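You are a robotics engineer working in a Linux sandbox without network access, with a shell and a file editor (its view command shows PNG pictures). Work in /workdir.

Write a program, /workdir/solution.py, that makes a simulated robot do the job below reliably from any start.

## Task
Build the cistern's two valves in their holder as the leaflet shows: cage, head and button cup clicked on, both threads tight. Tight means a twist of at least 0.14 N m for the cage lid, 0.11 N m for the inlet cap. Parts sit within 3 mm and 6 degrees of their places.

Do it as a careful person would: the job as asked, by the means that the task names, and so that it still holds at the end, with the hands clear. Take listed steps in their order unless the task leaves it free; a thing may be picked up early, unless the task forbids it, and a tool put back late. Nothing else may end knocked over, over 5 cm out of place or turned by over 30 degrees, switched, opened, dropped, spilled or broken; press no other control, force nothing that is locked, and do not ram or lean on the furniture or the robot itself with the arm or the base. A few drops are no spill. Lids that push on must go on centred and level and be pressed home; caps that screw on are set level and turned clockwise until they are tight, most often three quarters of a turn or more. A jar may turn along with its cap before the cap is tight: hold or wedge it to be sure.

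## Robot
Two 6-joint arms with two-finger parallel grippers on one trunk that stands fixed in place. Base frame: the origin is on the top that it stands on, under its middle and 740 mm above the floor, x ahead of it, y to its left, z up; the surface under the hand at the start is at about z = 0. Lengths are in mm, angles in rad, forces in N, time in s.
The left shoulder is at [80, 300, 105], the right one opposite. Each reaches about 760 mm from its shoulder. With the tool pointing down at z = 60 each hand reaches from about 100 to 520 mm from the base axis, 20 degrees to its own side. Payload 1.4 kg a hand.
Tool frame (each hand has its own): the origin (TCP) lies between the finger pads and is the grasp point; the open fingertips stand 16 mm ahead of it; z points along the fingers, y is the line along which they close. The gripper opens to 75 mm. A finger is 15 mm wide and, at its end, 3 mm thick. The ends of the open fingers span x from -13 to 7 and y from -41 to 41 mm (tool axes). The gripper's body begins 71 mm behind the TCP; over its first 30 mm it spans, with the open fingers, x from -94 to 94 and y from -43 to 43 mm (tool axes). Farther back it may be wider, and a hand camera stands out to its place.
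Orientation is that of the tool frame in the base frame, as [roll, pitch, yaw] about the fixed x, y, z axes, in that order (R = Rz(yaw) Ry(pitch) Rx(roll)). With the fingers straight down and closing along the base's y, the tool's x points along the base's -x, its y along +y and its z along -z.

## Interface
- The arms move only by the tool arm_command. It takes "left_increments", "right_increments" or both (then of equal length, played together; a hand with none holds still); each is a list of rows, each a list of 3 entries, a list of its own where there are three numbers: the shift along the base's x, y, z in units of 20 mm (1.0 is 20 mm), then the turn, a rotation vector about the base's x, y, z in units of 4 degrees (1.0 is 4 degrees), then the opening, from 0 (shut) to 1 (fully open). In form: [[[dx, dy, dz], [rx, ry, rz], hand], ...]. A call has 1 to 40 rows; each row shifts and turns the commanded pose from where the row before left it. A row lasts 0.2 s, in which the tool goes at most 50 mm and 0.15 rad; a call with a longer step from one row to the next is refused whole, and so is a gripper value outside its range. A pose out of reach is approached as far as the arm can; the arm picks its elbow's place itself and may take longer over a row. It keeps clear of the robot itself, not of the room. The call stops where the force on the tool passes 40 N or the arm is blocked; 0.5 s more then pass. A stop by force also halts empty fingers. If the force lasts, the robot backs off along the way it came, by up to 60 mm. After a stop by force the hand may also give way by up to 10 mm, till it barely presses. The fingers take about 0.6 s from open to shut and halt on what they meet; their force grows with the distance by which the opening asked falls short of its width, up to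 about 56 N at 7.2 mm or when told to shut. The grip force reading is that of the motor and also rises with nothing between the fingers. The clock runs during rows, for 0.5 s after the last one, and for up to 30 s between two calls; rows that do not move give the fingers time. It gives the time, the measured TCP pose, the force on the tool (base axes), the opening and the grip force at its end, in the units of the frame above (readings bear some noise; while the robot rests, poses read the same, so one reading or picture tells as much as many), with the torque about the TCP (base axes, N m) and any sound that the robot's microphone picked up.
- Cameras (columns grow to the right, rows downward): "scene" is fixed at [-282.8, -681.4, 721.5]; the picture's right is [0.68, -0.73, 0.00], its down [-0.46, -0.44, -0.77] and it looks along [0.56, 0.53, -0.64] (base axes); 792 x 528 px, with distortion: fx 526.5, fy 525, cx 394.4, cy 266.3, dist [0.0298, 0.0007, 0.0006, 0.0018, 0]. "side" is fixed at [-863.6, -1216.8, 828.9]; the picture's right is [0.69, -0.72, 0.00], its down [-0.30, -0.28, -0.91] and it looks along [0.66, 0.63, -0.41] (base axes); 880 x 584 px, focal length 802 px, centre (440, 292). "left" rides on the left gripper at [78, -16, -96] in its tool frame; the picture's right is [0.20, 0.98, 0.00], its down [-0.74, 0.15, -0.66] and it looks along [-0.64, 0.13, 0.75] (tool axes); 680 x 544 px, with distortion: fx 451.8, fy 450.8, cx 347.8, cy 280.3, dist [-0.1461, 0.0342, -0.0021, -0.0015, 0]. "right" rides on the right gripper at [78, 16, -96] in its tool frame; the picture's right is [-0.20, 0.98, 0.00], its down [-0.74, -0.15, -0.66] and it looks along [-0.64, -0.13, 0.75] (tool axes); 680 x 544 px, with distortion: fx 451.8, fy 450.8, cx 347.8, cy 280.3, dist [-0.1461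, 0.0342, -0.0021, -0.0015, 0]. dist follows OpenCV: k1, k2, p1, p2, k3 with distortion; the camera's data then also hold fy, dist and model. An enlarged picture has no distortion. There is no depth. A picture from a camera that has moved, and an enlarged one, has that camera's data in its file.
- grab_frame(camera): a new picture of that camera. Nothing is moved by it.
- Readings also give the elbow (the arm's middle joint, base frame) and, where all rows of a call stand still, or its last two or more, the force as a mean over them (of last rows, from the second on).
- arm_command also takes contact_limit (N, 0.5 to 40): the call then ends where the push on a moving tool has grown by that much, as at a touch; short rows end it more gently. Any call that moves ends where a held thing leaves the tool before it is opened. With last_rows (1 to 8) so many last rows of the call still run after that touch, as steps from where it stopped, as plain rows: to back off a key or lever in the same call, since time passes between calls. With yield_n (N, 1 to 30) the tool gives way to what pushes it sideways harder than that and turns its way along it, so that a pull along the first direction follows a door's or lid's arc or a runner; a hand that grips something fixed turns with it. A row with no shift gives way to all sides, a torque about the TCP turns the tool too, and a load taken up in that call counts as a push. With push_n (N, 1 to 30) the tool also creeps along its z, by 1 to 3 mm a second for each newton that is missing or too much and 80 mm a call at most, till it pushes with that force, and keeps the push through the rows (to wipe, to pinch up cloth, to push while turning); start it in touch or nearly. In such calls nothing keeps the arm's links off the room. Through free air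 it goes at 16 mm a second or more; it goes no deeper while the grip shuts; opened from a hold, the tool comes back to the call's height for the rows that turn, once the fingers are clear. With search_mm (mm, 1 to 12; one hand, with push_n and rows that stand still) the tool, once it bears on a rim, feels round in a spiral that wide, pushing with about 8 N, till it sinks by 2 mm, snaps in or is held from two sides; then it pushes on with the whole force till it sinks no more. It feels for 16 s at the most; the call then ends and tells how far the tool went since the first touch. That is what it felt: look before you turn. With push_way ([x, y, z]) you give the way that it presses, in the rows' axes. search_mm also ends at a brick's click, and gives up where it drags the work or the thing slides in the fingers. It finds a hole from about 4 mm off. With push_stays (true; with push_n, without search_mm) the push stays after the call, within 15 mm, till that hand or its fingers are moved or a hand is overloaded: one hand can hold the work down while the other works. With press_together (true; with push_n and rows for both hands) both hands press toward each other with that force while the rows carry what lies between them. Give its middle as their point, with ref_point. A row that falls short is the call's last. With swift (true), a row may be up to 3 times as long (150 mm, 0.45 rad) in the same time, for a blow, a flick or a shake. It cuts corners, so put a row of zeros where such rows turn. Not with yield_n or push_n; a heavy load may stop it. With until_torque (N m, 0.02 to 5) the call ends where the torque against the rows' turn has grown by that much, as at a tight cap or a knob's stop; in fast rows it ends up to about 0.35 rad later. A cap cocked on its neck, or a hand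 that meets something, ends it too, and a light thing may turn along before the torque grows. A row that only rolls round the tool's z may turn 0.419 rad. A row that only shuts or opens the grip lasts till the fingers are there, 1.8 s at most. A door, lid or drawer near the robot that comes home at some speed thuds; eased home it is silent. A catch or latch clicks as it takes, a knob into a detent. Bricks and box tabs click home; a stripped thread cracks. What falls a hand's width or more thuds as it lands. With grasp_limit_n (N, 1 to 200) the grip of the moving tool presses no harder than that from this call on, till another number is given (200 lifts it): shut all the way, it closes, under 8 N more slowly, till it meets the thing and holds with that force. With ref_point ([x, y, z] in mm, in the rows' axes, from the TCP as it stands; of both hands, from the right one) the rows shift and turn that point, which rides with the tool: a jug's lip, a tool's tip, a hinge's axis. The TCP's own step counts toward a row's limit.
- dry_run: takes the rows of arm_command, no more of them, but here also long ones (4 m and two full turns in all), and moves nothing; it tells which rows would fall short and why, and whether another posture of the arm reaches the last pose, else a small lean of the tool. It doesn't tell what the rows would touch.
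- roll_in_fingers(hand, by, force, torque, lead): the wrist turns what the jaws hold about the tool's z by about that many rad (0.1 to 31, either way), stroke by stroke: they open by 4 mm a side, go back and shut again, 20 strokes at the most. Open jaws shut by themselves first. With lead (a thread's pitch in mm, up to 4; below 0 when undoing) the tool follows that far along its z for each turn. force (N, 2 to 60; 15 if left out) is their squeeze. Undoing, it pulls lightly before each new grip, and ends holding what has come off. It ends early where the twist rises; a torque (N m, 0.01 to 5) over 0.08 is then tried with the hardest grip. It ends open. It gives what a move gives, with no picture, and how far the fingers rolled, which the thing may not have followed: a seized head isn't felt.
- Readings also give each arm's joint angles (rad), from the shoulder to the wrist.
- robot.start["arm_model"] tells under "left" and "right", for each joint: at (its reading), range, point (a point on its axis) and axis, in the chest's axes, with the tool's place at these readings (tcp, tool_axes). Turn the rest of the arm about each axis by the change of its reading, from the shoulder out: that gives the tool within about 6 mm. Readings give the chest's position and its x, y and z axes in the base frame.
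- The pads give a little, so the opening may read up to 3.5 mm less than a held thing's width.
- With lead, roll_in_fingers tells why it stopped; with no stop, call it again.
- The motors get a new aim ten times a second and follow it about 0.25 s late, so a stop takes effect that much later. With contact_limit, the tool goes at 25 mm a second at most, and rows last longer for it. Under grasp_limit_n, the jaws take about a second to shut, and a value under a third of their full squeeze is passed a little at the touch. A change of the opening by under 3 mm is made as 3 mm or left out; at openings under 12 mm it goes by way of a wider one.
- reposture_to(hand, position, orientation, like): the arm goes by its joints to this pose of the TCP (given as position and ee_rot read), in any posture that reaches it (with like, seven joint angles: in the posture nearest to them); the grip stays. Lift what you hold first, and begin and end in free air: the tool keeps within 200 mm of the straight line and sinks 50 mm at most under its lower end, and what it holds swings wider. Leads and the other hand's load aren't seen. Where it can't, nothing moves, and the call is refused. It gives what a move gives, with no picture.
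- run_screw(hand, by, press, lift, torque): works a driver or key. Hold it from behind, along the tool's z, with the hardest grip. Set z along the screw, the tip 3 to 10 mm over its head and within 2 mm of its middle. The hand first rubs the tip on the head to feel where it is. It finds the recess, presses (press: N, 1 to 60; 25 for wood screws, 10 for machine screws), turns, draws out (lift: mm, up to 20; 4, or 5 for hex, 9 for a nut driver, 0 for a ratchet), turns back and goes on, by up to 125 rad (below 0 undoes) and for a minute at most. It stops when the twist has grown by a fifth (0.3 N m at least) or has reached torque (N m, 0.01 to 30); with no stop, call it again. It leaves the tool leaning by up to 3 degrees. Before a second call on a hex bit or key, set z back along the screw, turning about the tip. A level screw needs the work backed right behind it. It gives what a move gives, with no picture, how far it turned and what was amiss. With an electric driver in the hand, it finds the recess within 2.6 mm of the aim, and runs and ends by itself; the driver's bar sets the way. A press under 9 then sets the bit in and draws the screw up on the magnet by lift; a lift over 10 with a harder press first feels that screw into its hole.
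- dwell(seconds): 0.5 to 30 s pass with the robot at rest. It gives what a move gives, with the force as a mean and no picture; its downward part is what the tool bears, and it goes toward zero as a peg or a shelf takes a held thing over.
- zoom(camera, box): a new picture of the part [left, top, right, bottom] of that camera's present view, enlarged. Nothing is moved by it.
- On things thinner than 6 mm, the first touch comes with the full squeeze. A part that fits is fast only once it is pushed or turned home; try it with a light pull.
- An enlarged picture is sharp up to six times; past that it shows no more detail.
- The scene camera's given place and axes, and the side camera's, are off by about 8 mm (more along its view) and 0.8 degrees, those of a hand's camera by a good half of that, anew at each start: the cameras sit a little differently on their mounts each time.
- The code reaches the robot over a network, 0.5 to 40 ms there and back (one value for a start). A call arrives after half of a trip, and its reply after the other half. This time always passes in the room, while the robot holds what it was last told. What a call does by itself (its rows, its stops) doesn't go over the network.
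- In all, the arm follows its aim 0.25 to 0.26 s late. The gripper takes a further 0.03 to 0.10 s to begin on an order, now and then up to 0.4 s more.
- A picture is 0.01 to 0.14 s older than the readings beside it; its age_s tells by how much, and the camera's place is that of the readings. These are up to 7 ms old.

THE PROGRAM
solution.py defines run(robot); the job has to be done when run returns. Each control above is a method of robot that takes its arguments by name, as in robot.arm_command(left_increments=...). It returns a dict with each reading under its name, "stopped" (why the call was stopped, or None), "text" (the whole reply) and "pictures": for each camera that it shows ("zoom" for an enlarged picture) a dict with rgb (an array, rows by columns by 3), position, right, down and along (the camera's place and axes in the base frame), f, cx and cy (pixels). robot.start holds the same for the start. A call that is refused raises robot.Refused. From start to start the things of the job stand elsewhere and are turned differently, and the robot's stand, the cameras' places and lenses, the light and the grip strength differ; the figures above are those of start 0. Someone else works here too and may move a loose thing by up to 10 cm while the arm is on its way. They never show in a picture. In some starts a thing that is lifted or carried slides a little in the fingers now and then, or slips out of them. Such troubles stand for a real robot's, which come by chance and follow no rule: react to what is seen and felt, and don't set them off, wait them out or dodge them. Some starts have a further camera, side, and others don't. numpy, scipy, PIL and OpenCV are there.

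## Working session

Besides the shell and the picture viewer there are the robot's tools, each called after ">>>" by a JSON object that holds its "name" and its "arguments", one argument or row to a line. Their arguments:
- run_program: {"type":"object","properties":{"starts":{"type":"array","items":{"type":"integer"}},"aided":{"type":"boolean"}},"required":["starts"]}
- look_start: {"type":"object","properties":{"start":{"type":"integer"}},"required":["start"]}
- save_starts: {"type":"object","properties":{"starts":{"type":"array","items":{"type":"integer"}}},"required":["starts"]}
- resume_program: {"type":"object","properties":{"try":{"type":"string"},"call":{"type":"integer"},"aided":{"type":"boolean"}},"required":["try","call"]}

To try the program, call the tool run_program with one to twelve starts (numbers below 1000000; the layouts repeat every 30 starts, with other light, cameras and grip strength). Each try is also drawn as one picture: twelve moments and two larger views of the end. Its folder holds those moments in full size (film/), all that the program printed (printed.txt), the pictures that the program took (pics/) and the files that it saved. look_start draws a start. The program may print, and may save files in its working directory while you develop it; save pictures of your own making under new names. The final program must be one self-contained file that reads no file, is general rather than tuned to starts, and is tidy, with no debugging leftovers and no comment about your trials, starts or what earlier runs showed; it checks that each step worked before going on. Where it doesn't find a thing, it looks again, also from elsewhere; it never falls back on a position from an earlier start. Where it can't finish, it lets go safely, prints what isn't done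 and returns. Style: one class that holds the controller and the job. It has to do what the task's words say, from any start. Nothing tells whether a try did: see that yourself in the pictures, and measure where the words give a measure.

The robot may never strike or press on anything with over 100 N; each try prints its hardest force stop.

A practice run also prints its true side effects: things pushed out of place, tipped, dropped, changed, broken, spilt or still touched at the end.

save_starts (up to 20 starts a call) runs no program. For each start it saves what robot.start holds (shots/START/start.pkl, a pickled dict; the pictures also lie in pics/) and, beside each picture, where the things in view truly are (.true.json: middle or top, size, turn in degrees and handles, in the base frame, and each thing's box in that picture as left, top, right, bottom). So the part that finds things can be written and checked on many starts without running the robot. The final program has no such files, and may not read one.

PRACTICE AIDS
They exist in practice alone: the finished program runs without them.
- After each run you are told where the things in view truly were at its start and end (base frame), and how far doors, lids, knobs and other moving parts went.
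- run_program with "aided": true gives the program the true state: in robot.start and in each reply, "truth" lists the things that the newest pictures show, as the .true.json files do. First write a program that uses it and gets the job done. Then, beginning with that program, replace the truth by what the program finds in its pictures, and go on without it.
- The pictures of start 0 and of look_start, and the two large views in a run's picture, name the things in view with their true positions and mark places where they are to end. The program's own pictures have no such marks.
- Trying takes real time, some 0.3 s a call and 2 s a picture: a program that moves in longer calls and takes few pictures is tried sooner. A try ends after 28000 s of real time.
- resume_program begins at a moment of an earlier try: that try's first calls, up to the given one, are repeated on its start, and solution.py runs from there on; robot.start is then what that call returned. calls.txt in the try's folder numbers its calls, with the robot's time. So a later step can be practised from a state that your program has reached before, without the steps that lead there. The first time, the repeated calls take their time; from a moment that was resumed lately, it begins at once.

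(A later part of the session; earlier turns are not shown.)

```bash
cd /workdir; cat src/7_act.py
```

```text
    # ------------------------------------------------------------ handling

    def pick(self, name, plan):
        hand, thing = plan.hand, self.known[name]
        planned, step = thing.pose, STEPS[name]
        place = self.place_of(name) @ shift(0, 0, step.entry - step.seat) if plan.rest is None else plan.rest
        outward = np.arctan2(*(place[:2, 3] - ARM_BASE[hand][:2])[::-1])
        later = shift(place[:3, 3] + (0, 0, 30)) @ leaning(outward, .7)
        self.make_way(hand, [later, plan.standoff, planned @ plan.hold], place[:3, 3])
        self.travel(hand, true_joints(hand, plan.standoff, self.errors[hand]), plan.opening)
        for within in (2.5, 1.):
            fit = self.observe(hand).fits.get(name)
            if self.known.get(name) is not thing or norm(change(planned, thing.pose)[3:]) > 12:
                raise Setback('it is no longer where it was')
            if within > 2 and fit and quality(fit) < TRACKED:
                self.forget(name)
                raise Setback('it does not look as expected')
            self.glide(hand, unspun(thing.pose, planned) @ plan.hold)
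            if self.settle(hand, unspun(thing.pose, planned) @ plan.hold, within) > within + 2.5:
                self.shunned[hand].append(self.posture(hand))
                raise Setback('the hand does not get there')
        self.set_opening(hand, 0, grasp_limit_n=step.force)
        self.trace('gripped', self.width(hand), plan.width, self.reading[hand + '_grip_force'])
        if not self.grips(hand, name, plan.width):
            self.let_go(hand, plan.opening)
            self.forget(name)
            raise Setback('the fingers missed it')
        grip = inverse(self.tool(hand)) @ self.known.pop(name).pose
        middle = apply(grip, (0, 0, apply(inverse(grip), pad_point(name))[2]))
        centred = middle * (1, 0, 1) + inverse(plan.hold)[:3, 3] * (0, 1, 0)
        level = twist([*np.cross(grip[:3, 2], unit(grip[:3, 2] * (1, 0, 1))), 0, 0, 0])
        self.held = SimpleNamespace(name=name, hand=hand, width=plan.width, origin=thing.pose, drag=0,
                                    grip=shift(centred) @ level @ shift(-middle) @ grip)
        self.astray.discard(name)
        if not self.is_on(name, thing.pose):
            self.lift(LIFT)

    def grips(self, hand, name, width):
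        return -(8 if name in SOFT else 4) < self.width(hand) - width < 3

    def lift(self, height):
        """Raises the held part by that height, or right off its place if it is on it, and measures it."""
        hand, step = self.held.hand, STEPS[self.held.name]
        x, y, z = (inverse(self.place_of(self.held.name)) @ self.held_pose())[:3, 3]
        if np.hypot(x, y) < 15:
            height = step.entry - step.seat + ABOVE - z
        if height > 0:
            self.glide(hand, shift(0, 0, height) @ self.tool(hand))
        self.measure_held()

    def let_go(self, hand, opening):
        """Opens the fingers and draws the hand back."""
        self.set_opening(hand, opening)
        self.held = None
        self.glide(hand, self.way_out(hand, self.tool(hand), opening, self.room(hand))[1])

    def height_on(self, place):
        """How high the held part is above a place."""
        return (inverse(place) @ self.held_pose())[2, 3]

    def carry_to(self, pose, within=None, pace=.4):
        """Moves the held part in a straight line, and settles it there if a tolerance is given."""
        hand, tool = self.held.hand, pose @ inverse(self.held.grip)
        self.glide(hand, tool, pace)
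        if within:
            self.settle(hand, tool, within, self.held.grip[:3, 3])

    def bear_on(self, place, force, moves=np.eye(4)[None], pace=.3):
        """Presses the held part down on its place, as high as it now stands, while it makes those moves."""
        poses = place @ shift(0, 0, self.height_on(place)) @ moves
        return self.press(self.held.hand, poses @ inverse(self.held.grip), force, self.held.grip[:3, 3], pace)

    def put_down(self, rest):
        name, hand = self.held.name, self.held.hand
        place, drop = self.plan_release(rest)
        tools = shift(0, 0, [drop, 10 + ABOVE]) @ place @ inverse(self.held.grip)
        self.make_way(hand, tools, place[:3, 3])
        self.travel(hand, true_joints(hand, tools[-1], self.errors[hand]))
        self.measure_held()
        self.carry_to(shift(0, 0, 6 + drop) @ place, 1.5)
        self.carry_to(shift(0, 0, drop - 2) @ place, pace=.15)
        self.known[name] = self.add_thing(name, place, LYING if place[2, 2] < .99 else ON_PEG if name in PEGS else STANDING)
        self.let_go(hand, min(self.held.width + RELEASE + 6, FULL_OPENING))
        self.observe(hand)

    def loosen_stack(self, name):
        """The parts under this one have some play and may have moved; they are measured afresh."""
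        for below in self.built:
            thing = self.known[below]
            if norm(thing.pose[:2, 3] - self.place_of(name)[:2, 3]) < 60:
                self.known[below] = self.add_thing(below, thing.pose, SETTLED)

    def bring_over(self, rim, rise):
        """Brings the held part high over its place, in view of the other hand. Gives its spin on the place, and the
        height at which it is to be let go."""
        name, hand = self.held.name, self.held.hand
        for _ in range(3):
            (place, drop), grip = self.plan_release(None), self.held.grip
            spin = inverse(self.place_of(name)) @ place
            tools = shift(0, 0, [rim + 3, drop, rise + ABOVE]) @ place @ inverse(grip)
            self.make_way(hand, tools, apply(place, (0, 0, rim + 3)), shape(name).radius, name in PEGS)
            self.travel(hand, true_joints(hand, tools[-1], self.errors[hand]))
            self.loosen_stack(name)
            self.measure_held(apply(place, (0, 0, rise + ABOVE - 5)))
            if norm(change(grip, self.held.grip)[:3]) < .12:
                break
        return spin, drop

    def line_up(self, spin, height):
        """Brings the held part over its place until the pictures show it there; gives the place."""
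        name = self.held.name
        for _ in range(3):
            self.carry_to(self.place_of(name) @ spin @ shift(0, 0, height), .9)
            part = self.measure_held(apply(self.place_of(name), (0, 0, height + 5))).pose
            off = change(np.eye(4), inverse(self.place_of(name) @ spin) @ part)
            if norm(off[3:5]) < 1.1 and norm(off[:3]) < .025:
                break
        return self.place_of(name) @ spin

    def lower(self, place, rim, goal, near, force=0):
        """Lowers the held part past the rim of its place to the goal, or until it stops near that, with as much force
        as it needs. Where it catches on the rim, it is raised a little and tried slightly aside."""
        held, joint = self.held, STEPS[self.held.name].joint
        aside, tries, stalled, way, moved = place, 0, force > 0, self.rng.uniform(0, 7), 15
        wiggle = np.array([0, .06, 0, -.06, 0] if joint == 'peg' else [0])
        while (height := self.height_on(place)) > goal + .7:
            at_rim = height > rim - 6
            stride = 0 if stalled else min(5 if abs(height - rim) < 6 else min(15, 3 + 1.3 * moved), height - goal + 2)
            if stalled:
                self.bear_on(aside, force, turn('z', wiggle * (1 + tries / 3) if at_rim else [0]))
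            elif force:
                self.bear_on(aside, force, shift(0, 0, [-stride / 2, -stride]))
            else:
                self.carry_to(aside @ shift(0, 0, height - stride), pace=.15)
            x, y, z = (inverse(place) @ self.held_pose())[:3, 3]
            self.trace('  lower', force, np.array([x, y, z]), self.width(held.hand))
            moved = height - z
            stalled, short = moved < 1.5, stride - moved
            if np.hypot(x, y) > 6 + force / 4 + max(short, 0) / 2:
                return False
            if not stalled:
                force = 0 if at_rim else min(max(force + short / 2, 0), 28) * (force > 0)
                held.drag = force
            elif z < goal + near and (force or not at_rim):
                break
            elif force < (8 if at_rim else 28 if joint in ('tight', 'slid') else 12):
                force += 4
            elif tries == 4 or not at_rim:
                return False
            else:
                aside = place @ shift(apply(turn('z', way + 2.4 * tries), (.5 + .3 * tries, 0, 0)))
                self.bear_on(place, 0)
                self.carry_to(aside @ shift(0, 0, rim + 3), 1)
                tries, force, stalled = tries + 1, 0, False
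        return True

    def press_home(self, place):
        """Presses the held part ever harder: till it clicks if it is to, else well beyond the force it slides with."""
        name, drag = self.held.name, self.held.drag
        for force in np.arange(drag + 4.5, 36 if STEPS[name].joint == 'click' else min(drag + 10, 33), 4):
            if name in self.fastened or not self.bear_on(place, force):
                break
            self.trace('  press', force, self.height_on(place), np.array(self.reading[self.held.hand + '_ft_force']))
        self.bear_on(place, 2)

    def push_down(self, place):
        """Pushes the seal down its rod. It jams where it is squeezed, so it is started with the grip eased and then
        pushed on by the open fingertips on its flange."""
        held, rise = self.held, STEPS[self.held.name].entry - STEPS[self.held.name].seat
        self.set_opening(held.hand, held.width - 1.5, grasp_limit_n=200)
        if self.height_on(place) > rise - 2:
            self.carry_to(place @ shift(0, 0, rise - 3), pace=.15)
        for force in (2, 5, 8, 10, 12, 14, 16, 18, 20):
            x, y, z = (inverse(place) @ self.held_pose())[:3, 3]
            self.trace('  start', force, np.array([x, y, z]), self.width(held.hand))
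            if z < rise - 20:
                break
            if np.hypot(x, y) > 3.5 + force / 3:
                return False
            self.bear_on(place, force, shift(0, 0, [-1.5]))
        self.bear_on(place, 2)
        self.set_opening(held.hand, held.width + 4)
        corners = apply(inverse(held.grip), [(x, 0, FINGER[0, 0]) for x in FINGER[0, 1:3]])
        held.grip = held.grip @ shift(np.average(corners, 0, np.exp(-corners[:, 2])) - (0, 0, FLANGE))
        return self.lower(place, np.inf, 0, 3.5, 6)

    def set_on(self):
        """Brings the held part to its place and lowers it there. Gives the place and the height to let go at."""
        name, step = self.held.name, STEPS[self.held.name]
        rise = step.entry - step.seat
        rim = PEG_LENGTH if step.joint == 'peg' else rise
        near = {'click': 7, 'thread': 14}.get(step.joint, 2 if name in GASKETS else 3.5)
        if self.is_on(name, self.held_pose()):
            place = unspun(self.place_of(name), self.held_pose())
            _, (drop,) = self.placing(self.held.hand, name, None, (inverse(self.place_of(name)) @ place @ inverse(self.held.grip))[None], self.held.width)
            if step.joint != 'tight':
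                self.lower(place, rim, drop, near)
            return place, drop
        for _ in range(2):
            spin, drop = self.bring_over(rim, rise)
            place = self.line_up(spin, rise + 4)
            if rim < rise:
                place = self.line_up(spin, rim + 4)
            if step.joint == 'tight' or self.lower(place, rim, drop, near):
                return place, drop
            self.bear_on(place, 0)
            self.carry_to(place @ shift(0, 0, rise + ABOVE))
            self.watching[other_hand(self.held.hand)], self.boldness = None, self.boldness + 1
        raise Setback('it does not go on')

    def insert(self):
        joint = STEPS[self.held.name].joint
        place, drop = self.set_on()
        if joint == 'thread':
            self.screw_on()
            return self.release()
        if joint == 'tight' and self.push_down(place) or joint in ('peg', 'click') or joint == 'slid' and self.held.drag and not drop:
            self.press_home(place)
        if not drop or self.held.drag:
            self.bear_on(place, 0)
        self.trace('down', self.height_on(place), drop)
        self.release()

    def release(self):
        """Lets go of the held part on its place and checks it there."""
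        name, hand = self.held.name, self.held.hand
        self.loosen_stack(name)
        place = unspun(self.place_of(name), self.held_pose())
        self.last_seen[name] = SimpleNamespace(name=name, pose=place @ shift(0, 0, max(self.height_on(place), 0)))
        self.let_go(hand, min(self.held.width + RELEASE, FULL_OPENING))
        if not self.check(name):
            raise Setback('it does not show on its place')

    def twist_on(self):
        """The torque with which the held part resists a clockwise turn, along with the joints' friction."""
        hand = self.held.hand
        lever = (self.tool(hand) - self.held_pose())[:3, 3] / 1000
        return (self.reading[hand + '_moment'] + np.cross(lever, self.reading[hand + '_ft_force']))[2]

    def regrip(self, tools):
        """Lets go of the cap, swings the fingers round it through those poses and takes it again."""
        held, hand = self.held, self.held.hand
        place = unspun(self.place_of(held.name), self.held_pose())
        self.bear_on(place, 0)
        raised = shift(0, 0, max(self.height_on(place), 0))
        self.set_opening(hand, held.width + RELEASE)
        self.press(hand, raised @ tools, 0, (0, 0, 0), 1)
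        self.settle(hand, raised @ tools[-1], 1.6)
        self.set_opening(hand, 0, grasp_limit_n=STEPS[held.name].force)
        held.grip = inverse(self.tool(hand)) @ unspun(place @ raised, self.held_pose())
        if not self.grips(hand, held.name, held.width):
            raise Setback('the fingers missed it')

    def turn_cap(self, way, most):
        """Turns the held cap in strokes by at most that angle, clockwise if the way is -1. Tells whether it got tight:
        whether the twist has risen over that of the free run by much more than is asked, or by well more for long."""
        name, hand = self.held.name, self.held.hand
        place, spins = unspun(self.place_of(name), self.held_pose()), turn('z', way * np.arange(-20, 21) * .1)
        tools = place @ spins @ inverse(self.held.grip)
        room = pack(self.scenery() + solids_of(name, place))
        free = np.isfinite(self.strain(hand, shift(0, 0, 2) @ tools, self.held.width + RELEASE, room))
        last = 20 + min(np.cumprod(free[21:]).sum(), 16)
        first = max(20 - np.cumprod(free[19::-1]).sum(), last - 22)
        if last - first < 4:
            raise Setback('there is no room to turn it')
        self.make_way(hand, tools[[20, *range(first, last, 4), last]], place[:3, 3])
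        now, twists, rise, tight = 20, self.twists.setdefault(name, []), np.zeros(1), False
        while most > 0 and not tight:
            if last - now < 2:
                self.regrip(tools[first:now][::-1])
                now = first
            stride, force = (2, 1) if rise[-1] > .05 else (4, 3 * (way < 0))
            stride = min(stride, last - now)
            self.bear_on(place, force, spins[now + 1:now + stride + 1], 1)
            now, most = now + stride, most - stride * .1
            if way < 0:
                twists.append(self.twist_on())
                rise = np.array(twists[-5:]) - (np.percentile(twists, 40) if len(twists) > 8 else FREE_TWIST)
                tight = rise[-2:].sum() > 2 * 1.8 * TIGHT[name] or rise.sum() > 5 * 1.35 * TIGHT[name]
        if abs(now - 20) > 1:
            self.regrip(tools[np.linspace(now, 20, abs(now - 20) + 1, dtype=int)[1:]])
        return tight

    def screw_on(self):
        """Screws the held cap tight. If it jams on the way it is cocked, and is screwed off again."""
        name = self.held.name
        self.checkpoint('thread ' + name)
        tight = self.turn_cap(-1, 25)
        self.trace('twists', np.round(self.twists[name], 2).tolist())
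        self.bear_on(unspun(self.place_of(name), self.held_pose()), 0)
        self.loosen_stack(name)
        self.measure_held(apply(self.place_of(name), shape(name).middle))
        if self.height_on(self.place_of(name)) > 3.2:
            self.turn_cap(1, 7)
            del self.twists[name]
            self.lift(0)
            raise Setback('the thread does not take')
        if tight:
            self.fastened.add(name)

    def fit_askew(self, views, name, place):
        """For each view, the best fit of a part that may sit high, aside or tilted on its place."""
        step, model = STEPS[name], shape(name)
        x, y, z = np.mgrid[-12:12.1:3, -12:12.1:3, 0:step.entry - step.seat + 9:3].reshape(3, -1)
        tilts = twist(np.vstack([circle(tilt, 0) * (1, 1, 0, 0, 0, 0) for tilt in (.1, .35, .65)]))
        poses = ((place @ shift(model.middle) @ shift(x, y, z))[:, None] @ tilts @ shift(-model.middle)).reshape(-1, 4, 4)
        score = sum(rank_poses(view, name, poses, matching(view, name)) for view in views)
        return [max(filter(None, (self.fit_afresh(view, name, pose, 4, True) for pose in poses[np.argsort(-score)[:24:4]])),
                    key=quality, default=None) for view in views]

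    def check(self, name):
        """Tells whether the part shows on its place or rod. It counts as built in only if it is right down and fast."""
        step, model = STEPS[name], shape(name)
        place = unspun(self.place_of(name), self.last_seen[name].pose)
        spot = apply(place, model.middle + (0, 0, (self.last_seen[name].pose - place)[2, 3] / 2))
        views = [self.watch(hand, spot if self.watching[hand] else None) for hand in HANDS]
        heights = np.arange(3.5, step.entry - step.seat + 3, 3.5)
        fits = [best_fit(lambda start: fit_shape(view, name, start, shift(apply(start, model.middle)), BUILT_IN,
                                                 self.obstacles()), view, place, (2.5,), heights) for view in views]
        self.trace('check', *[fit and quality(fit) for fit in fits])
        needed, sigma = TRACKED, BUILT_IN
        if not any(fit and quality(fit) >= needed for fit in fits):
            needed, sigma, fits = FOUND, LOOSE, self.fit_askew(views, name, place)
            self.trace('askew', *[fit and quality(fit) for fit in fits])
        best = max(filter(None, fits), key=lambda fit: quality(fit) * (.5 + fit.share), default=None)
        for view, fit in zip(views, fits):
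            view.fits[name] = fit
        if not best or quality(best) < needed:
            return False
        self.known[name] = thing = self.add_thing(name, best.pose, sigma)
        del self.last_seen[name]
        for view, fit in zip(views, fits):
            if fit and quality(fit) >= TRACKED and norm(change(fit.pose, best.pose)[3:]) < 4:
                self.add_sighting(view, thing, fit)
        self.adjust(views[0])
        self.play[views[1].shot.hand] = views[1].shot.play
        off = change(np.eye(4), unspun(inverse(self.place_of(name)) @ thing.pose, np.eye(4)))
        self.trace('  off', off)
        if off[5] + model.radius * norm(off[:2]) > (2.6 if name in GASKETS else 3) or norm(off[3:5]) > 2.8:
            raise Setback('it is not right down')
        if step.joint in ('click', 'thread') and name not in self.fastened:
            raise Setback('it is not fast')
        self.built.append(name)
        return True

    def find(self, name):
        """Looks for a part all over the table. If it was let go on its place, that is first checked from two new
        sides; if it is not there, it has fallen and may lie any way up."""
        seen = self.last_seen.get(name)
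        if seen and STEPS[name].on in self.known and norm((seen.pose - self.place_of(name))[:2, 3]) < 20:
            spot = apply(seen.pose, shape(name).middle)
            self.boldness, self.watching = self.boldness + 1, dict.fromkeys(HANDS)
            for hand in HANDS:
                self.make_way(other_hand(hand), [self.tool(other_hand(hand))], spot)
            if self.check(name):
                return
            self.astray.add(name)
            self.suspect(spot, 150, 4)
        self.survey([name, 'holder'], 10)
        if name not in self.known:
            self.astray.add(name)
            raise Setback('it is nowhere to be seen')

    # ------------------------------------------------------------ the job

    def leave_start(self):
        for hand in HANDS:
            self.observe(hand)
            x, y, z = self.read_pose(hand)[:3, 3]
            q = joints(hand, shift([x - 10, x - 40], y, [z + 35, z + 125]) @ leaning(0, [.2, .6]))
            self.send(hand, np.clip(q, JOINT_MIN + .06, JOINT_MAX - .06))

    def still_holds(self):
        """Checks that the held part is still between the fingers; if not, it is to be looked for under them."""
        held = self.held
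        self.call('dwell', seconds=1)
        if not self.grips(held.hand, held.name, held.width):
            self.astray.add(held.name)
            self.suspect(self.held_pose()[:3, 3], 150, 4)
            self.suspect(held.origin[:3, 3], 100, 2)
            self.held = None
        return self.held is not None

    def back_off(self):
        """Draws empty hands away from what they are close to."""
        for hand in HANDS:
            room, opening = self.room(hand), self.width(hand)
            if not self.load(hand) and self.gap(hand, self.posture(hand)[None], [opening], room)[0] < 12:
                cost, clear = self.way_out(hand, self.tool(hand), opening, room)
                self.glide(hand, clear if np.isfinite(cost) else shift(0, 0, 12) @ self.tool(hand))

    def set_aside(self):
        """Puts the held part down wherever its hold allows."""
        origin = self.held.origin
        for rest in self.free_rests(self.held.name, origin) + [origin]:
            try:
                self.plan_release(rest)
            except Setback:
                continue
            return self.put_down(rest)
        raise Setback('there is no place to put it down')

    def build_in(self, name):
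        setbacks = self.boldness = 0
        for _ in range(16):
            if name in self.built:
                return
            try:
                if setbacks:
                    self.back_off()
                if self.held and self.is_on(name, self.held_pose()):
                    self.release()
                elif self.held and self.still_holds():
                    self.lift(15)
                    if setbacks % 2:
                        self.insert()
                    else:
                        self.set_aside()
                elif name not in self.known or 'holder' not in self.known:
                    self.find(name)
                else:
                    plan = self.plan(name)
                    self.trace('plan', name, plan)
                    self.pick(name, plan)
                    if plan.rest is None:
                        self.insert()
                    else:
                        self.put_down(plan.rest)
            except Setback as setback:
                self.trace('SETBACK', name, setback)
                setbacks, self.boldness = setbacks + 1, self.boldness + .3
                if setbacks > MAXSET:
                    break
        raise Setback(f'the {name} could not be built in')

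    def withdraw(self):
        """Takes both hands up and back from the work."""
        self.back_off()
        for hand in HANDS:
            pool = self.viewpoints[hand]
            home = np.add(ARM_BASE[hand], (200, 0, 350))
            self.take_post(hand, pool.q, norm(pool.cameras[:, :3, 3] - home) + travel_distance(pool.q, self.posture(hand)) / 5)

    def empty_hand(self):
        """Lets go of a part that could not be built in, where it cannot fall."""
        held = self.held
        if held and not self.is_on(held.name, self.held_pose()):
            with suppress(Setback):
                return self.set_aside()
            self.send(held.hand, self.posture_for(held.hand, shift(0, 0, [-20, -40, -60]) @ self.tool(held.hand)), contact_limit=6)

    def build(self):
        with suppress(Setback):
            self.leave_start()
        with suppress(Setback):
            self.survey(self.missing(), 36)
        self.report(); self.checkpoint('survey')
        self.go_on()

    def go_on(self):
        try:
            for name in STEPS:
                if name not in self.built: self.build_in(name); self.checkpoint(name)
        except Setback as setback:
            print(f'Stopped: {setback}. Not done:', ', '.join(name for name in STEPS if name not in self.built))
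            self.trace('NOT DONE', setback)
            with suppress(Setback):
                self.empty_hand()
        with suppress(Setback):
            if self.held:
                self.let_go(self.held.hand, min(self.held.width + RELEASE, FULL_OPENING))
        with suppress(Setback):
            self.withdraw()
```

```bash
cd /workdir; sed -n 1,300p src/5_see.py
```

```text
    # ------------------------------------------------------------ seeing

    def take_view(self, hand, around=None):
        """A new picture of that hand's camera, placed by the arm's present calibration. With 'around', it is the
        enlarged surroundings of that point as a watching hand sees them."""
        if around is None:
            picture = self.call('grab_frame', camera=hand)['pictures'][hand]
        else:
            picture = self.call('zoom', camera=hand, box=self.zoom_box(hand, around))['pictures']['zoom']
        view = make_view(picture, np.median(self.tables[hand][:25], 0))
        self.tables[hand].append(view.table)
        view.shot = self.watching[hand] or SimpleNamespace(hand=hand, q=joints(hand, view.pose @ self.stated_mount[hand]),
                                                           play=self.play[hand], index=None)
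        mask = finger_mask(view, self.mount[hand], self.width(hand))
        (x0, y0), (x1, y1) = project(view, apply(self.mount[hand], [(6, -30, -56), (6, 30, -56)]))
        rows, columns = np.ogrid[:mask.shape[0], :mask.shape[1]]
        mask[rows > y0 + (columns - x0) * (y1 - y0) / (x1 - x0)] = 1
        view.fingers = cv2.dilate(mask, np.ones((int(view.f / 50),) * 2, np.uint8)) > 0
        other = other_hand(hand)
        middles, table, frames = self.spheres(other, self.posture(other), self.width(other))
        view.arm = np.c_[apply(self.tool(other) @ inverse(frames[-1]), middles), table[:, 3]]
        self.place_view(view)
        return view

    def zoom_box(self, hand, point):
        lens = self.robot.start['pictures'][hand]
        x, y, z = apply(self.mount[hand] @ inverse(self.tool(hand)), point)
        squared = (x * x + y * y) / (z * z)
        scale = lens['f'] / z * (1 + lens['dist'][0] * squared + lens['dist'][1] * squared ** 2)
        size = np.array(lens['rgb'].shape[1::-1])
        half = size / 2 * np.clip(.28 * lens['f'] / z, 1 / 6, .9)
        middle = np.clip(np.array([x, y]) * scale + (lens['cx'], lens['cy']), half, size - half)
        return [int(edge) for edge in np.r_[middle - half, middle + half]]

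    def place_view(self, view):
        shot = view.shot
        view.tool = changed(true_pose(shot.hand, shot.q, self.errors[shot.hand]), shot.play)
        view.pose = view.tool @ inverse(self.mount[shot.hand])

    def add_thing(self, name, pose, sigma):
        """Notes a thing at a new place; sigma tells how far it may be from there (about its middle)."""
        thing = SimpleNamespace(name=name, pose=pose, prior=pose, sigma=np.array(sigma, float), index=len(self.things),
                                hits=0, misses=0, quality=0)
        self.things.append(thing)
        return thing

    def note(self, view, thing, relative, offset, spread):
        """Keeps a measurement of a thing's pose in the camera's frame; offset and spread are about its middle."""
        if view.shot.index is None:
            view.shot.index = len(self.shots)
            self.shots.append(view.shot)
        self.sightings.append((view.shot.index, thing.index, relative @ shift(shape(thing.name).middle), offset,
                               np.linalg.inv(np.linalg.cholesky(spread))))

    def add_sighting(self, view, thing, fit):
        model = shape(thing.name)
        carry = adjoint(shift(model.middle))
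        spread = np.linalg.inv(carry.T @ fit.information @ carry * .5 + np.diag([1e-2] * 3 + [1e-6] * 3))
        floor = np.diag([(.15 / max(model.radius, model.height / 2)) ** 2] * 3 + [.15 ** 2] * 3)
        sight = inverse(fit.relative)[:3, 3] - model.middle
        size = .15 if thing.name in self.known else 1 if thing.name in SOFT else .3
        floor[3:, 3:] += np.outer(sight, sight) * (size / model.radius) ** 2
        self.note(view, thing, fit.relative, spread @ carry.T @ fit.pull * .5, spread + floor)
        thing.hits, thing.misses, thing.quality = thing.hits + 1, 0, max(thing.quality, quality(fit))

    def adjust(self, view):
        """Brings the arms' errors and the things' poses into best agreement with all sightings so far."""
        shot, thing, seen, offset, whiten = (np.array(column) for column in zip(*self.sightings))
        side = np.array([HANDS.index(s.hand) for s in self.shots])
        q, count, size = np.array([s.q for s in self.shots]), len(shot), len(ARM_ERRORS)
        middles = shift([shape(t.name).middle for t in self.things])
        period = np.array([shape(t.name).period for t in self.things])[thing]
        priors = np.array([t.prior for t in self.things])
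        axes = adjoint(heading(priors))
        mounts = inverse(np.array([self.mount[hand] for hand in HANDS]))[side[shot]]
        sigma = np.r_[ARM_ERRORS, ARM_ERRORS, np.ravel([t.sigma for t in self.things]), np.tile(PLAY, len(q))]

        def spread_over(values, columns, total):
            return sparse.bsr_matrix((values, columns, np.arange(count + 1)), shape=(6 * count, total * values.shape[2]))

        for _ in range(4):
            tools = np.zeros((size + 1, len(q), 4, 4))
            for i, hand in enumerate(HANDS):
                varied = self.errors[hand] + np.r_[np.zeros((1, size)), np.diag(ARM_ERRORS) * .01]
                tools[:, side == i] = true_pose(hand, q[side == i], varied[:, None])
            by_error = np.moveaxis(change(tools[:1], tools[1:]), 0, -1) / (ARM_ERRORS * .01)
            play = np.array([s.play for s in self.shots])
            poses = np.array([t.pose for t in self.things]) @ middles
            tool = changed(tools[0], play)[shot]
            back = inverse(tool @ mounts @ seen)
            d = back @ poses[thing]
            spin = np.where(period, wrap(np.arctan2(d[:, 1, 0], d[:, 0, 0]), period + 1e-9), offset[:, 2])
            residual = (whiten @ (np.c_[-d[:, 1, 2], d[:, 0, 2], spin, d[:, :3, 3]] - offset)[..., None])[..., 0]
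            weight = 1 / np.sqrt(1 + (residual ** 2).sum(1) / 20)
            by_thing, by_tool = (whiten * weight[:, None, None] @ adjoint(back @ shift(p[:, :3, 3]))
                                 for p in (poses[thing], tool))
            jacobian = sparse.hstack([spread_over(-by_tool @ by_error[shot], side[shot], 2),
                                      spread_over(by_thing @ axes[thing], thing, len(self.things)),
                                      spread_over(-by_tool, shot, len(q))]).tocsr() @ sparse.diags(sigma)
            moved = change(priors @ middles, poses)[:, None] @ axes
            state = np.r_[self.errors['left'], self.errors['right'], moved.ravel(), play.ravel()] / sigma
            step = sigma * spsolve((jacobian.T @ jacobian + sparse.identity(len(sigma))).tocsc(),
                                   -jacobian.T @ (residual * weight[:, None]).ravel() - state)
            for i, hand in enumerate(HANDS):
                self.errors[hand] = self.errors[hand] + step[i * size:(i + 1) * size]
            step = step[2 * size:].reshape(-1, 6)
            for t, pose in zip(self.things, changed(poses, (axes @ step[:len(poses), :, None])[..., 0]) @ inverse(middles)):
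                t.pose = pose if shape(t.name).period else unspun(pose, t.prior)
            for s, e in zip(self.shots, step[len(poses):]):
                s.play = s.play + e
            if norm(step[:, 3:]).max() < .6:
                break
        self.play[view.shot.hand] = view.shot.play
        self.place_view(view)

    def obstacles(self):
        """The things that can hide others."""
        things = list(self.known.values())
        if self.held:
            things.append(SimpleNamespace(name=self.held.name, pose=self.held_pose()))
        if self.leaflet:
            things.append(SimpleNamespace(name='leaflet', pose=self.known['holder'].pose @ self.leaflet.place
                                          @ turn('y', LEAFLET_LEAN)))
        return things

    def doubt(self, view):
        """How far off, in mm, a known thing may appear in that picture."""
        if view.shot.index is not None:
            return 4
        return 5 + 30 / (1 + sum(s.hand == view.shot.hand for s in self.shots)) ** 1.5

    def fit_near(self, view, name, pose, doubt, loose=False):
        tilt = .2 if loose else .015 + doubt / 800
        sigma = (tilt, tilt, .2 if loose or shape(name).period else tilt, doubt, doubt, 8 if loose else doubt / 2)
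        return fit_shape(view, name, pose, shift(apply(pose, shape(name).middle)), sigma, self.obstacles())

    def fit_afresh(self, view, name, pose, doubt, loose):
        """Fits a thing whose pose is only roughly known."""
        fit = self.fit_near(view, name, pose, doubt, loose)
        if fit and loose and .25 < quality(fit) < .8:
            pivots = shift(0, 0, np.array([.23, .5, .9]) * shape(name).height)[:, None]
            tilts = twist(np.mgrid[-.3:.31:.03, -.3:.31:.03].reshape(2, -1).T @ np.eye(2, 6))
            poses = (fit.pose @ pivots @ tilts @ inverse(pivots)).reshape(-1, 4, 4)
            score = rank_poses(view, name, poses, matching(view, name))
            for _ in range(3):
                start = poses[score.argmax()]
                score[norm(poses[:, :3, 2] - start[:3, 2]) < .12] = 0
                fit = max(fit, self.fit_near(view, name, start, doubt, loose) or fit, key=quality)
            fit = best_fit(lambda start: self.fit_near(view, name, start, doubt, loose), view, fit.pose, (), (-12, -6, 6, 12))
        if fit and name in PEGS and quality(fit) > .4:
            fit = best_spin(lambda start: self.fit_near(view, name, start, 5, loose), fit)
        return fit

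    def track(self, view, thing):
        """Fits a known thing where it is expected."""
        name, pose, model, doubt = thing.name, thing.pose, shape(thing.name), self.doubt(view)
        if not thing.hits and name not in self.built:
            doubt = 16
        points = apply(inverse(view.pose) @ pose, model.edges[::9, :3])
        within = pixels_at(view.fingers.view(np.uint8), project(view, points), 2) < 2
        if not (within & (points[:, 2] > 60) & (points[:, 2] < 1.3 * view.f)).any():
            return None
        if doubt > 6:
            steps = np.mgrid[-doubt:doubt + .1:2, -doubt:doubt + .1:2].reshape(2, -1).T
            poses = shift(steps @ view.pose[:3, :2].T) @ pose
            score = rank_poses(view, name, poses, matching(view, name))
            pose = poses[(score - .003 * norm(steps)).argmax()]
        fit, loose = self.fit_near(view, name, pose, doubt), may_lean(name, pose)
        if fit and name not in self.built and (not thing.hits or loose and quality(fit) < SURE):
            fit = max(fit, self.fit_afresh(view, name, pose, max(doubt, 8), loose) or fit, key=quality)
        return fit

    def follow(self, view):
        """Measures the known things anew; gives the fits, good or bad, by name."""
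        fits, waiting = {}, list(self.known.values())
        for needed in (FOUND, TRACKED)[self.doubt(view) < 6:]:
            count = len(self.sightings)
            for thing in waiting:
                fits[thing.name] = fit = self.track(view, thing)
                if fit and quality(fit) >= needed:
                    if quality(fit) > FOUND and needed < FOUND and norm(fit.pose[:3, 2] - thing.pose[:3, 2]) > .08:
                        thing = self.known[thing.name] = self.add_thing(thing.name, fit.pose, LOOSE)
                    self.add_sighting(view, thing, fit)
            waiting = [thing for thing in waiting if fits[thing.name] and quality(fits[thing.name]) < needed]
            if len(self.sightings) > count:
                self.adjust(view)
        return {name: fit for name, fit in fits.items() if fit}

    def forget(self, name):
        """A thing is no longer where it was; the place is still kept off until it is found again."""
        self.last_seen[name] = self.known.pop(name)
        self.suspect(self.last_seen[name].pose[:3, 3], 150, 4)

    def missing(self):
        return [name for name in ('holder', *BLOCKS, *PARTS)
                if name not in self.known and not (self.held and self.held.name == name)]

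    def observe(self, hand):
        """Takes a picture, measures the known things in it anew and searches it for the missing ones."""
        view = self.take_view(hand)
        view.fits = self.follow(view)
        for name, fit in view.fits.items():
            if fit.share > .7 and quality(fit) < .35 and name not in ('holder', *self.built) and view.shot.index is not None:
                self.known[name].misses += 1 + (fit.filled < .15)
                if self.known[name].misses > 1:
                    self.forget(name)
        if not self.held:
            for group in (['holder'], BLOCKS, PARTS):
                self.search(view, [name for name in self.missing() if name in group])
        return view

    def proposals(self, view, name, match, state, level):
        """The poses, resting on a level face, that best explain the matching pixels."""
        model, rest = shape(name), shift(0, 0, level) @ rests(name)[state]
        tilted = abs(rest[2, 2]) < .99
        big = model.colour == 'wood' or tilted and model.height > 60
        pixels = np.mgrid[0:match.shape[1]:8 if big else 4, 0:match.shape[0]:8 if big else 4].reshape(2, -1).T
        size = int(min(model.radius, 12 if big else 30) * 2.5)
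        pixels = pixels[cv2.blur(np.nan_to_num(match), (size, size))[pixels[:, 1], pixels[:, 0]] > (.4 if big else .1)]
        rays = np.c_[(pixels - view.centre) / view.f, np.ones(len(pixels))] @ view.pose[:3, :3].T
        depth = (apply(rest, model.middle)[2] - view.pose[2, 3]) / np.minimum(rays[:, 2], -1e-6)
        spots = (view.pose[:3, 3] + rays * depth[:, None])[(depth > 80) & (depth < 600)] * (1, 1, 0)
        spots = spots[self.on_table(spots)]
        if level:
            spots = spots[(abs(apply(inverse(self.known['holder'].pose), spots)[:, :2]) < (60, 140)).all(1)]
        cells = np.rint(spots / (12 if name == 'holder' else 5 if big else 2))
        spots = spots[np.unique(cells @ (1e4, 1, 0), return_index=True)[1]]
        angles = np.radians(np.arange(-70, 71, 5) if name == 'holder' else np.arange(0, 90, 10) if name in BLOCKS
                            else np.arange(0, 360, 7.5 if big else 20) if tilted else [0])
        poses = (shift(spots[::len(spots) * len(angles) // 30000 + 1])[:, None] @ (turn('z', angles) @ rest)).reshape(-1, 4, 4)
        score = rank_poses(view, name, poses, match) if len(poses) else np.zeros(1)
        for _ in range(6 if name == 'holder' else 3):
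            if score.max() < .3:
                break
            pose = poses[score.argmax()]
            middle = apply(pose, model.middle)
            score[(norm(apply(poses, model.middle) - middle) < min(model.radius, 30)) & (poses[:, :3, 2] @ pose[:3, 2] > 0)] = 0
            if big:
                x, y, angle = np.mgrid[-8:8.1:2, -8:8.1:2, -.08:.081:.02].reshape(3, -1)
                nearby = shift(middle) @ shift(x, y, 0) @ turn('z', angle) @ shift(-middle) @ pose
                pose = nearby[rank_poses(view, name, nearby, match).argmax()]
            yield pose

    def on_table(self, spots):
        """Which spots lie where the job's things can be."""
        ok = (spots[:, 0] > -20) & (spots[:, 0] < 900) & (abs(spots[:, 1]) < 850)
        if 'holder' in self.known:
            spots = apply(inverse(self.known['holder'].pose), spots)
            ok &= (abs(spots[:, 1]) < 620) & (spots[:, 0] > -480) & (spots[:, 0] < 300)
        if self.leaflet:
            x, y, _ = apply(inverse(self.leaflet.place), spots).T
            ok &= (x < 5) | (abs(y) > LEAFLET_WIDTH / 2)
        return ok

    def search(self, view, names):
        """Looks for things whose place is not known and notes those that match well."""
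        unknown = view.fingers.astype(np.uint8)
        for thing in self.known.values():
            points = apply(inverse(view.pose) @ thing.pose, shape(thing.name).edges[::5, :3])
            if points[:, 2].min() > 30 and (thing.name in PARTS or set(names) & set(BLOCKS)):
                cv2.fillConvexPoly(unknown, np.int32(cv2.convexHull(np.float32(project(view, points)))), 1)
        fits = []
        for name in names:
            match = colour_map(view, shape(name).colour) * (1 - unknown)
            if name != 'holder':            # floor, wall and furniture are broader than any part
                small = cv2.resize(np.uint8(match > .5), None, fx=.25, fy=.25, interpolation=cv2.INTER_NEAREST)
                broad = cv2.morphologyEx(small, cv2.MORPH_OPEN, np.ones((45, 45), np.uint8), borderValue=0)
                match *= 1 - cv2.resize(broad, match.shape[::-1], interpolation=cv2.INTER_NEAREST)
            if match.sum() < 150:
                continue
            match = np.where(unknown, np.float32('nan'), match)
            astray = name in self.astray
            states = [state for state in rests(name)
                      if astray or state == 'upright' or state != 'upside down' and shape(name).height > 100]
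            for state, level in product(states, (0, HOLDER_TOP)[:1 + astray]):
                for pose in self.proposals(view, name, match, state, level):
                    fit = self.fit_afresh(view, name, pose, self.doubt(view), may_lean(name, pose))
                    if not fit or quality(fit) < TRACKED:
                        continue
                    fit.state, fit.level, middle = state, level, apply(fit.pose, shape(name).middle)
                    if quality(fit) * min(1, .3 + fit.share) >= (SURE if name == 'holder' else FOUND) and (fit.free > .25 or level):
                        fits.append(fit)
                    elif not any(hint.name == name and norm(hint.spot - middle) < 50 for hint in self.hints):
                        self.hints.append(SimpleNamespace(name=name, spot=middle, worth=quality(fit)))
        taken = []
        for fit in sorted(fits, key=lambda f: -quality(f) - .001 * shape(f.name).height):
            hull = cv2.convexHull(np.float32(fit.uv))
            if fit.name in self.known or any(cv2.intersectConvexConvex(hull, other)[0] > .6 * cv2.contourArea(hull)
                                             for other in taken):
                continue
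            taken.append(hull)
            self.known[fit.name] = thing = self.add_thing(fit.name, fit.pose, LOOSE)
            self.last_seen.pop(fit.name, None)
            self.hints = [hint for hint in self.hints if hint.name != fit.name]
            x, y, _ = apply(fit.pose, shape(fit.name).middle)
            rest = unspun(shift(x, y, fit.level) @ heading(fit.pose) @ rests(fit.name)[fit.state], fit.pose)
            if norm(change(rest, fit.pose)[:3]) < .16:
                thing.prior, thing.sigma = rest, LYING if abs(rest[2, 2]) < .99 else ON_PEG if fit.name in PEGS else STANDING
            self.add_sighting(view, thing, fit)
        if taken:
```

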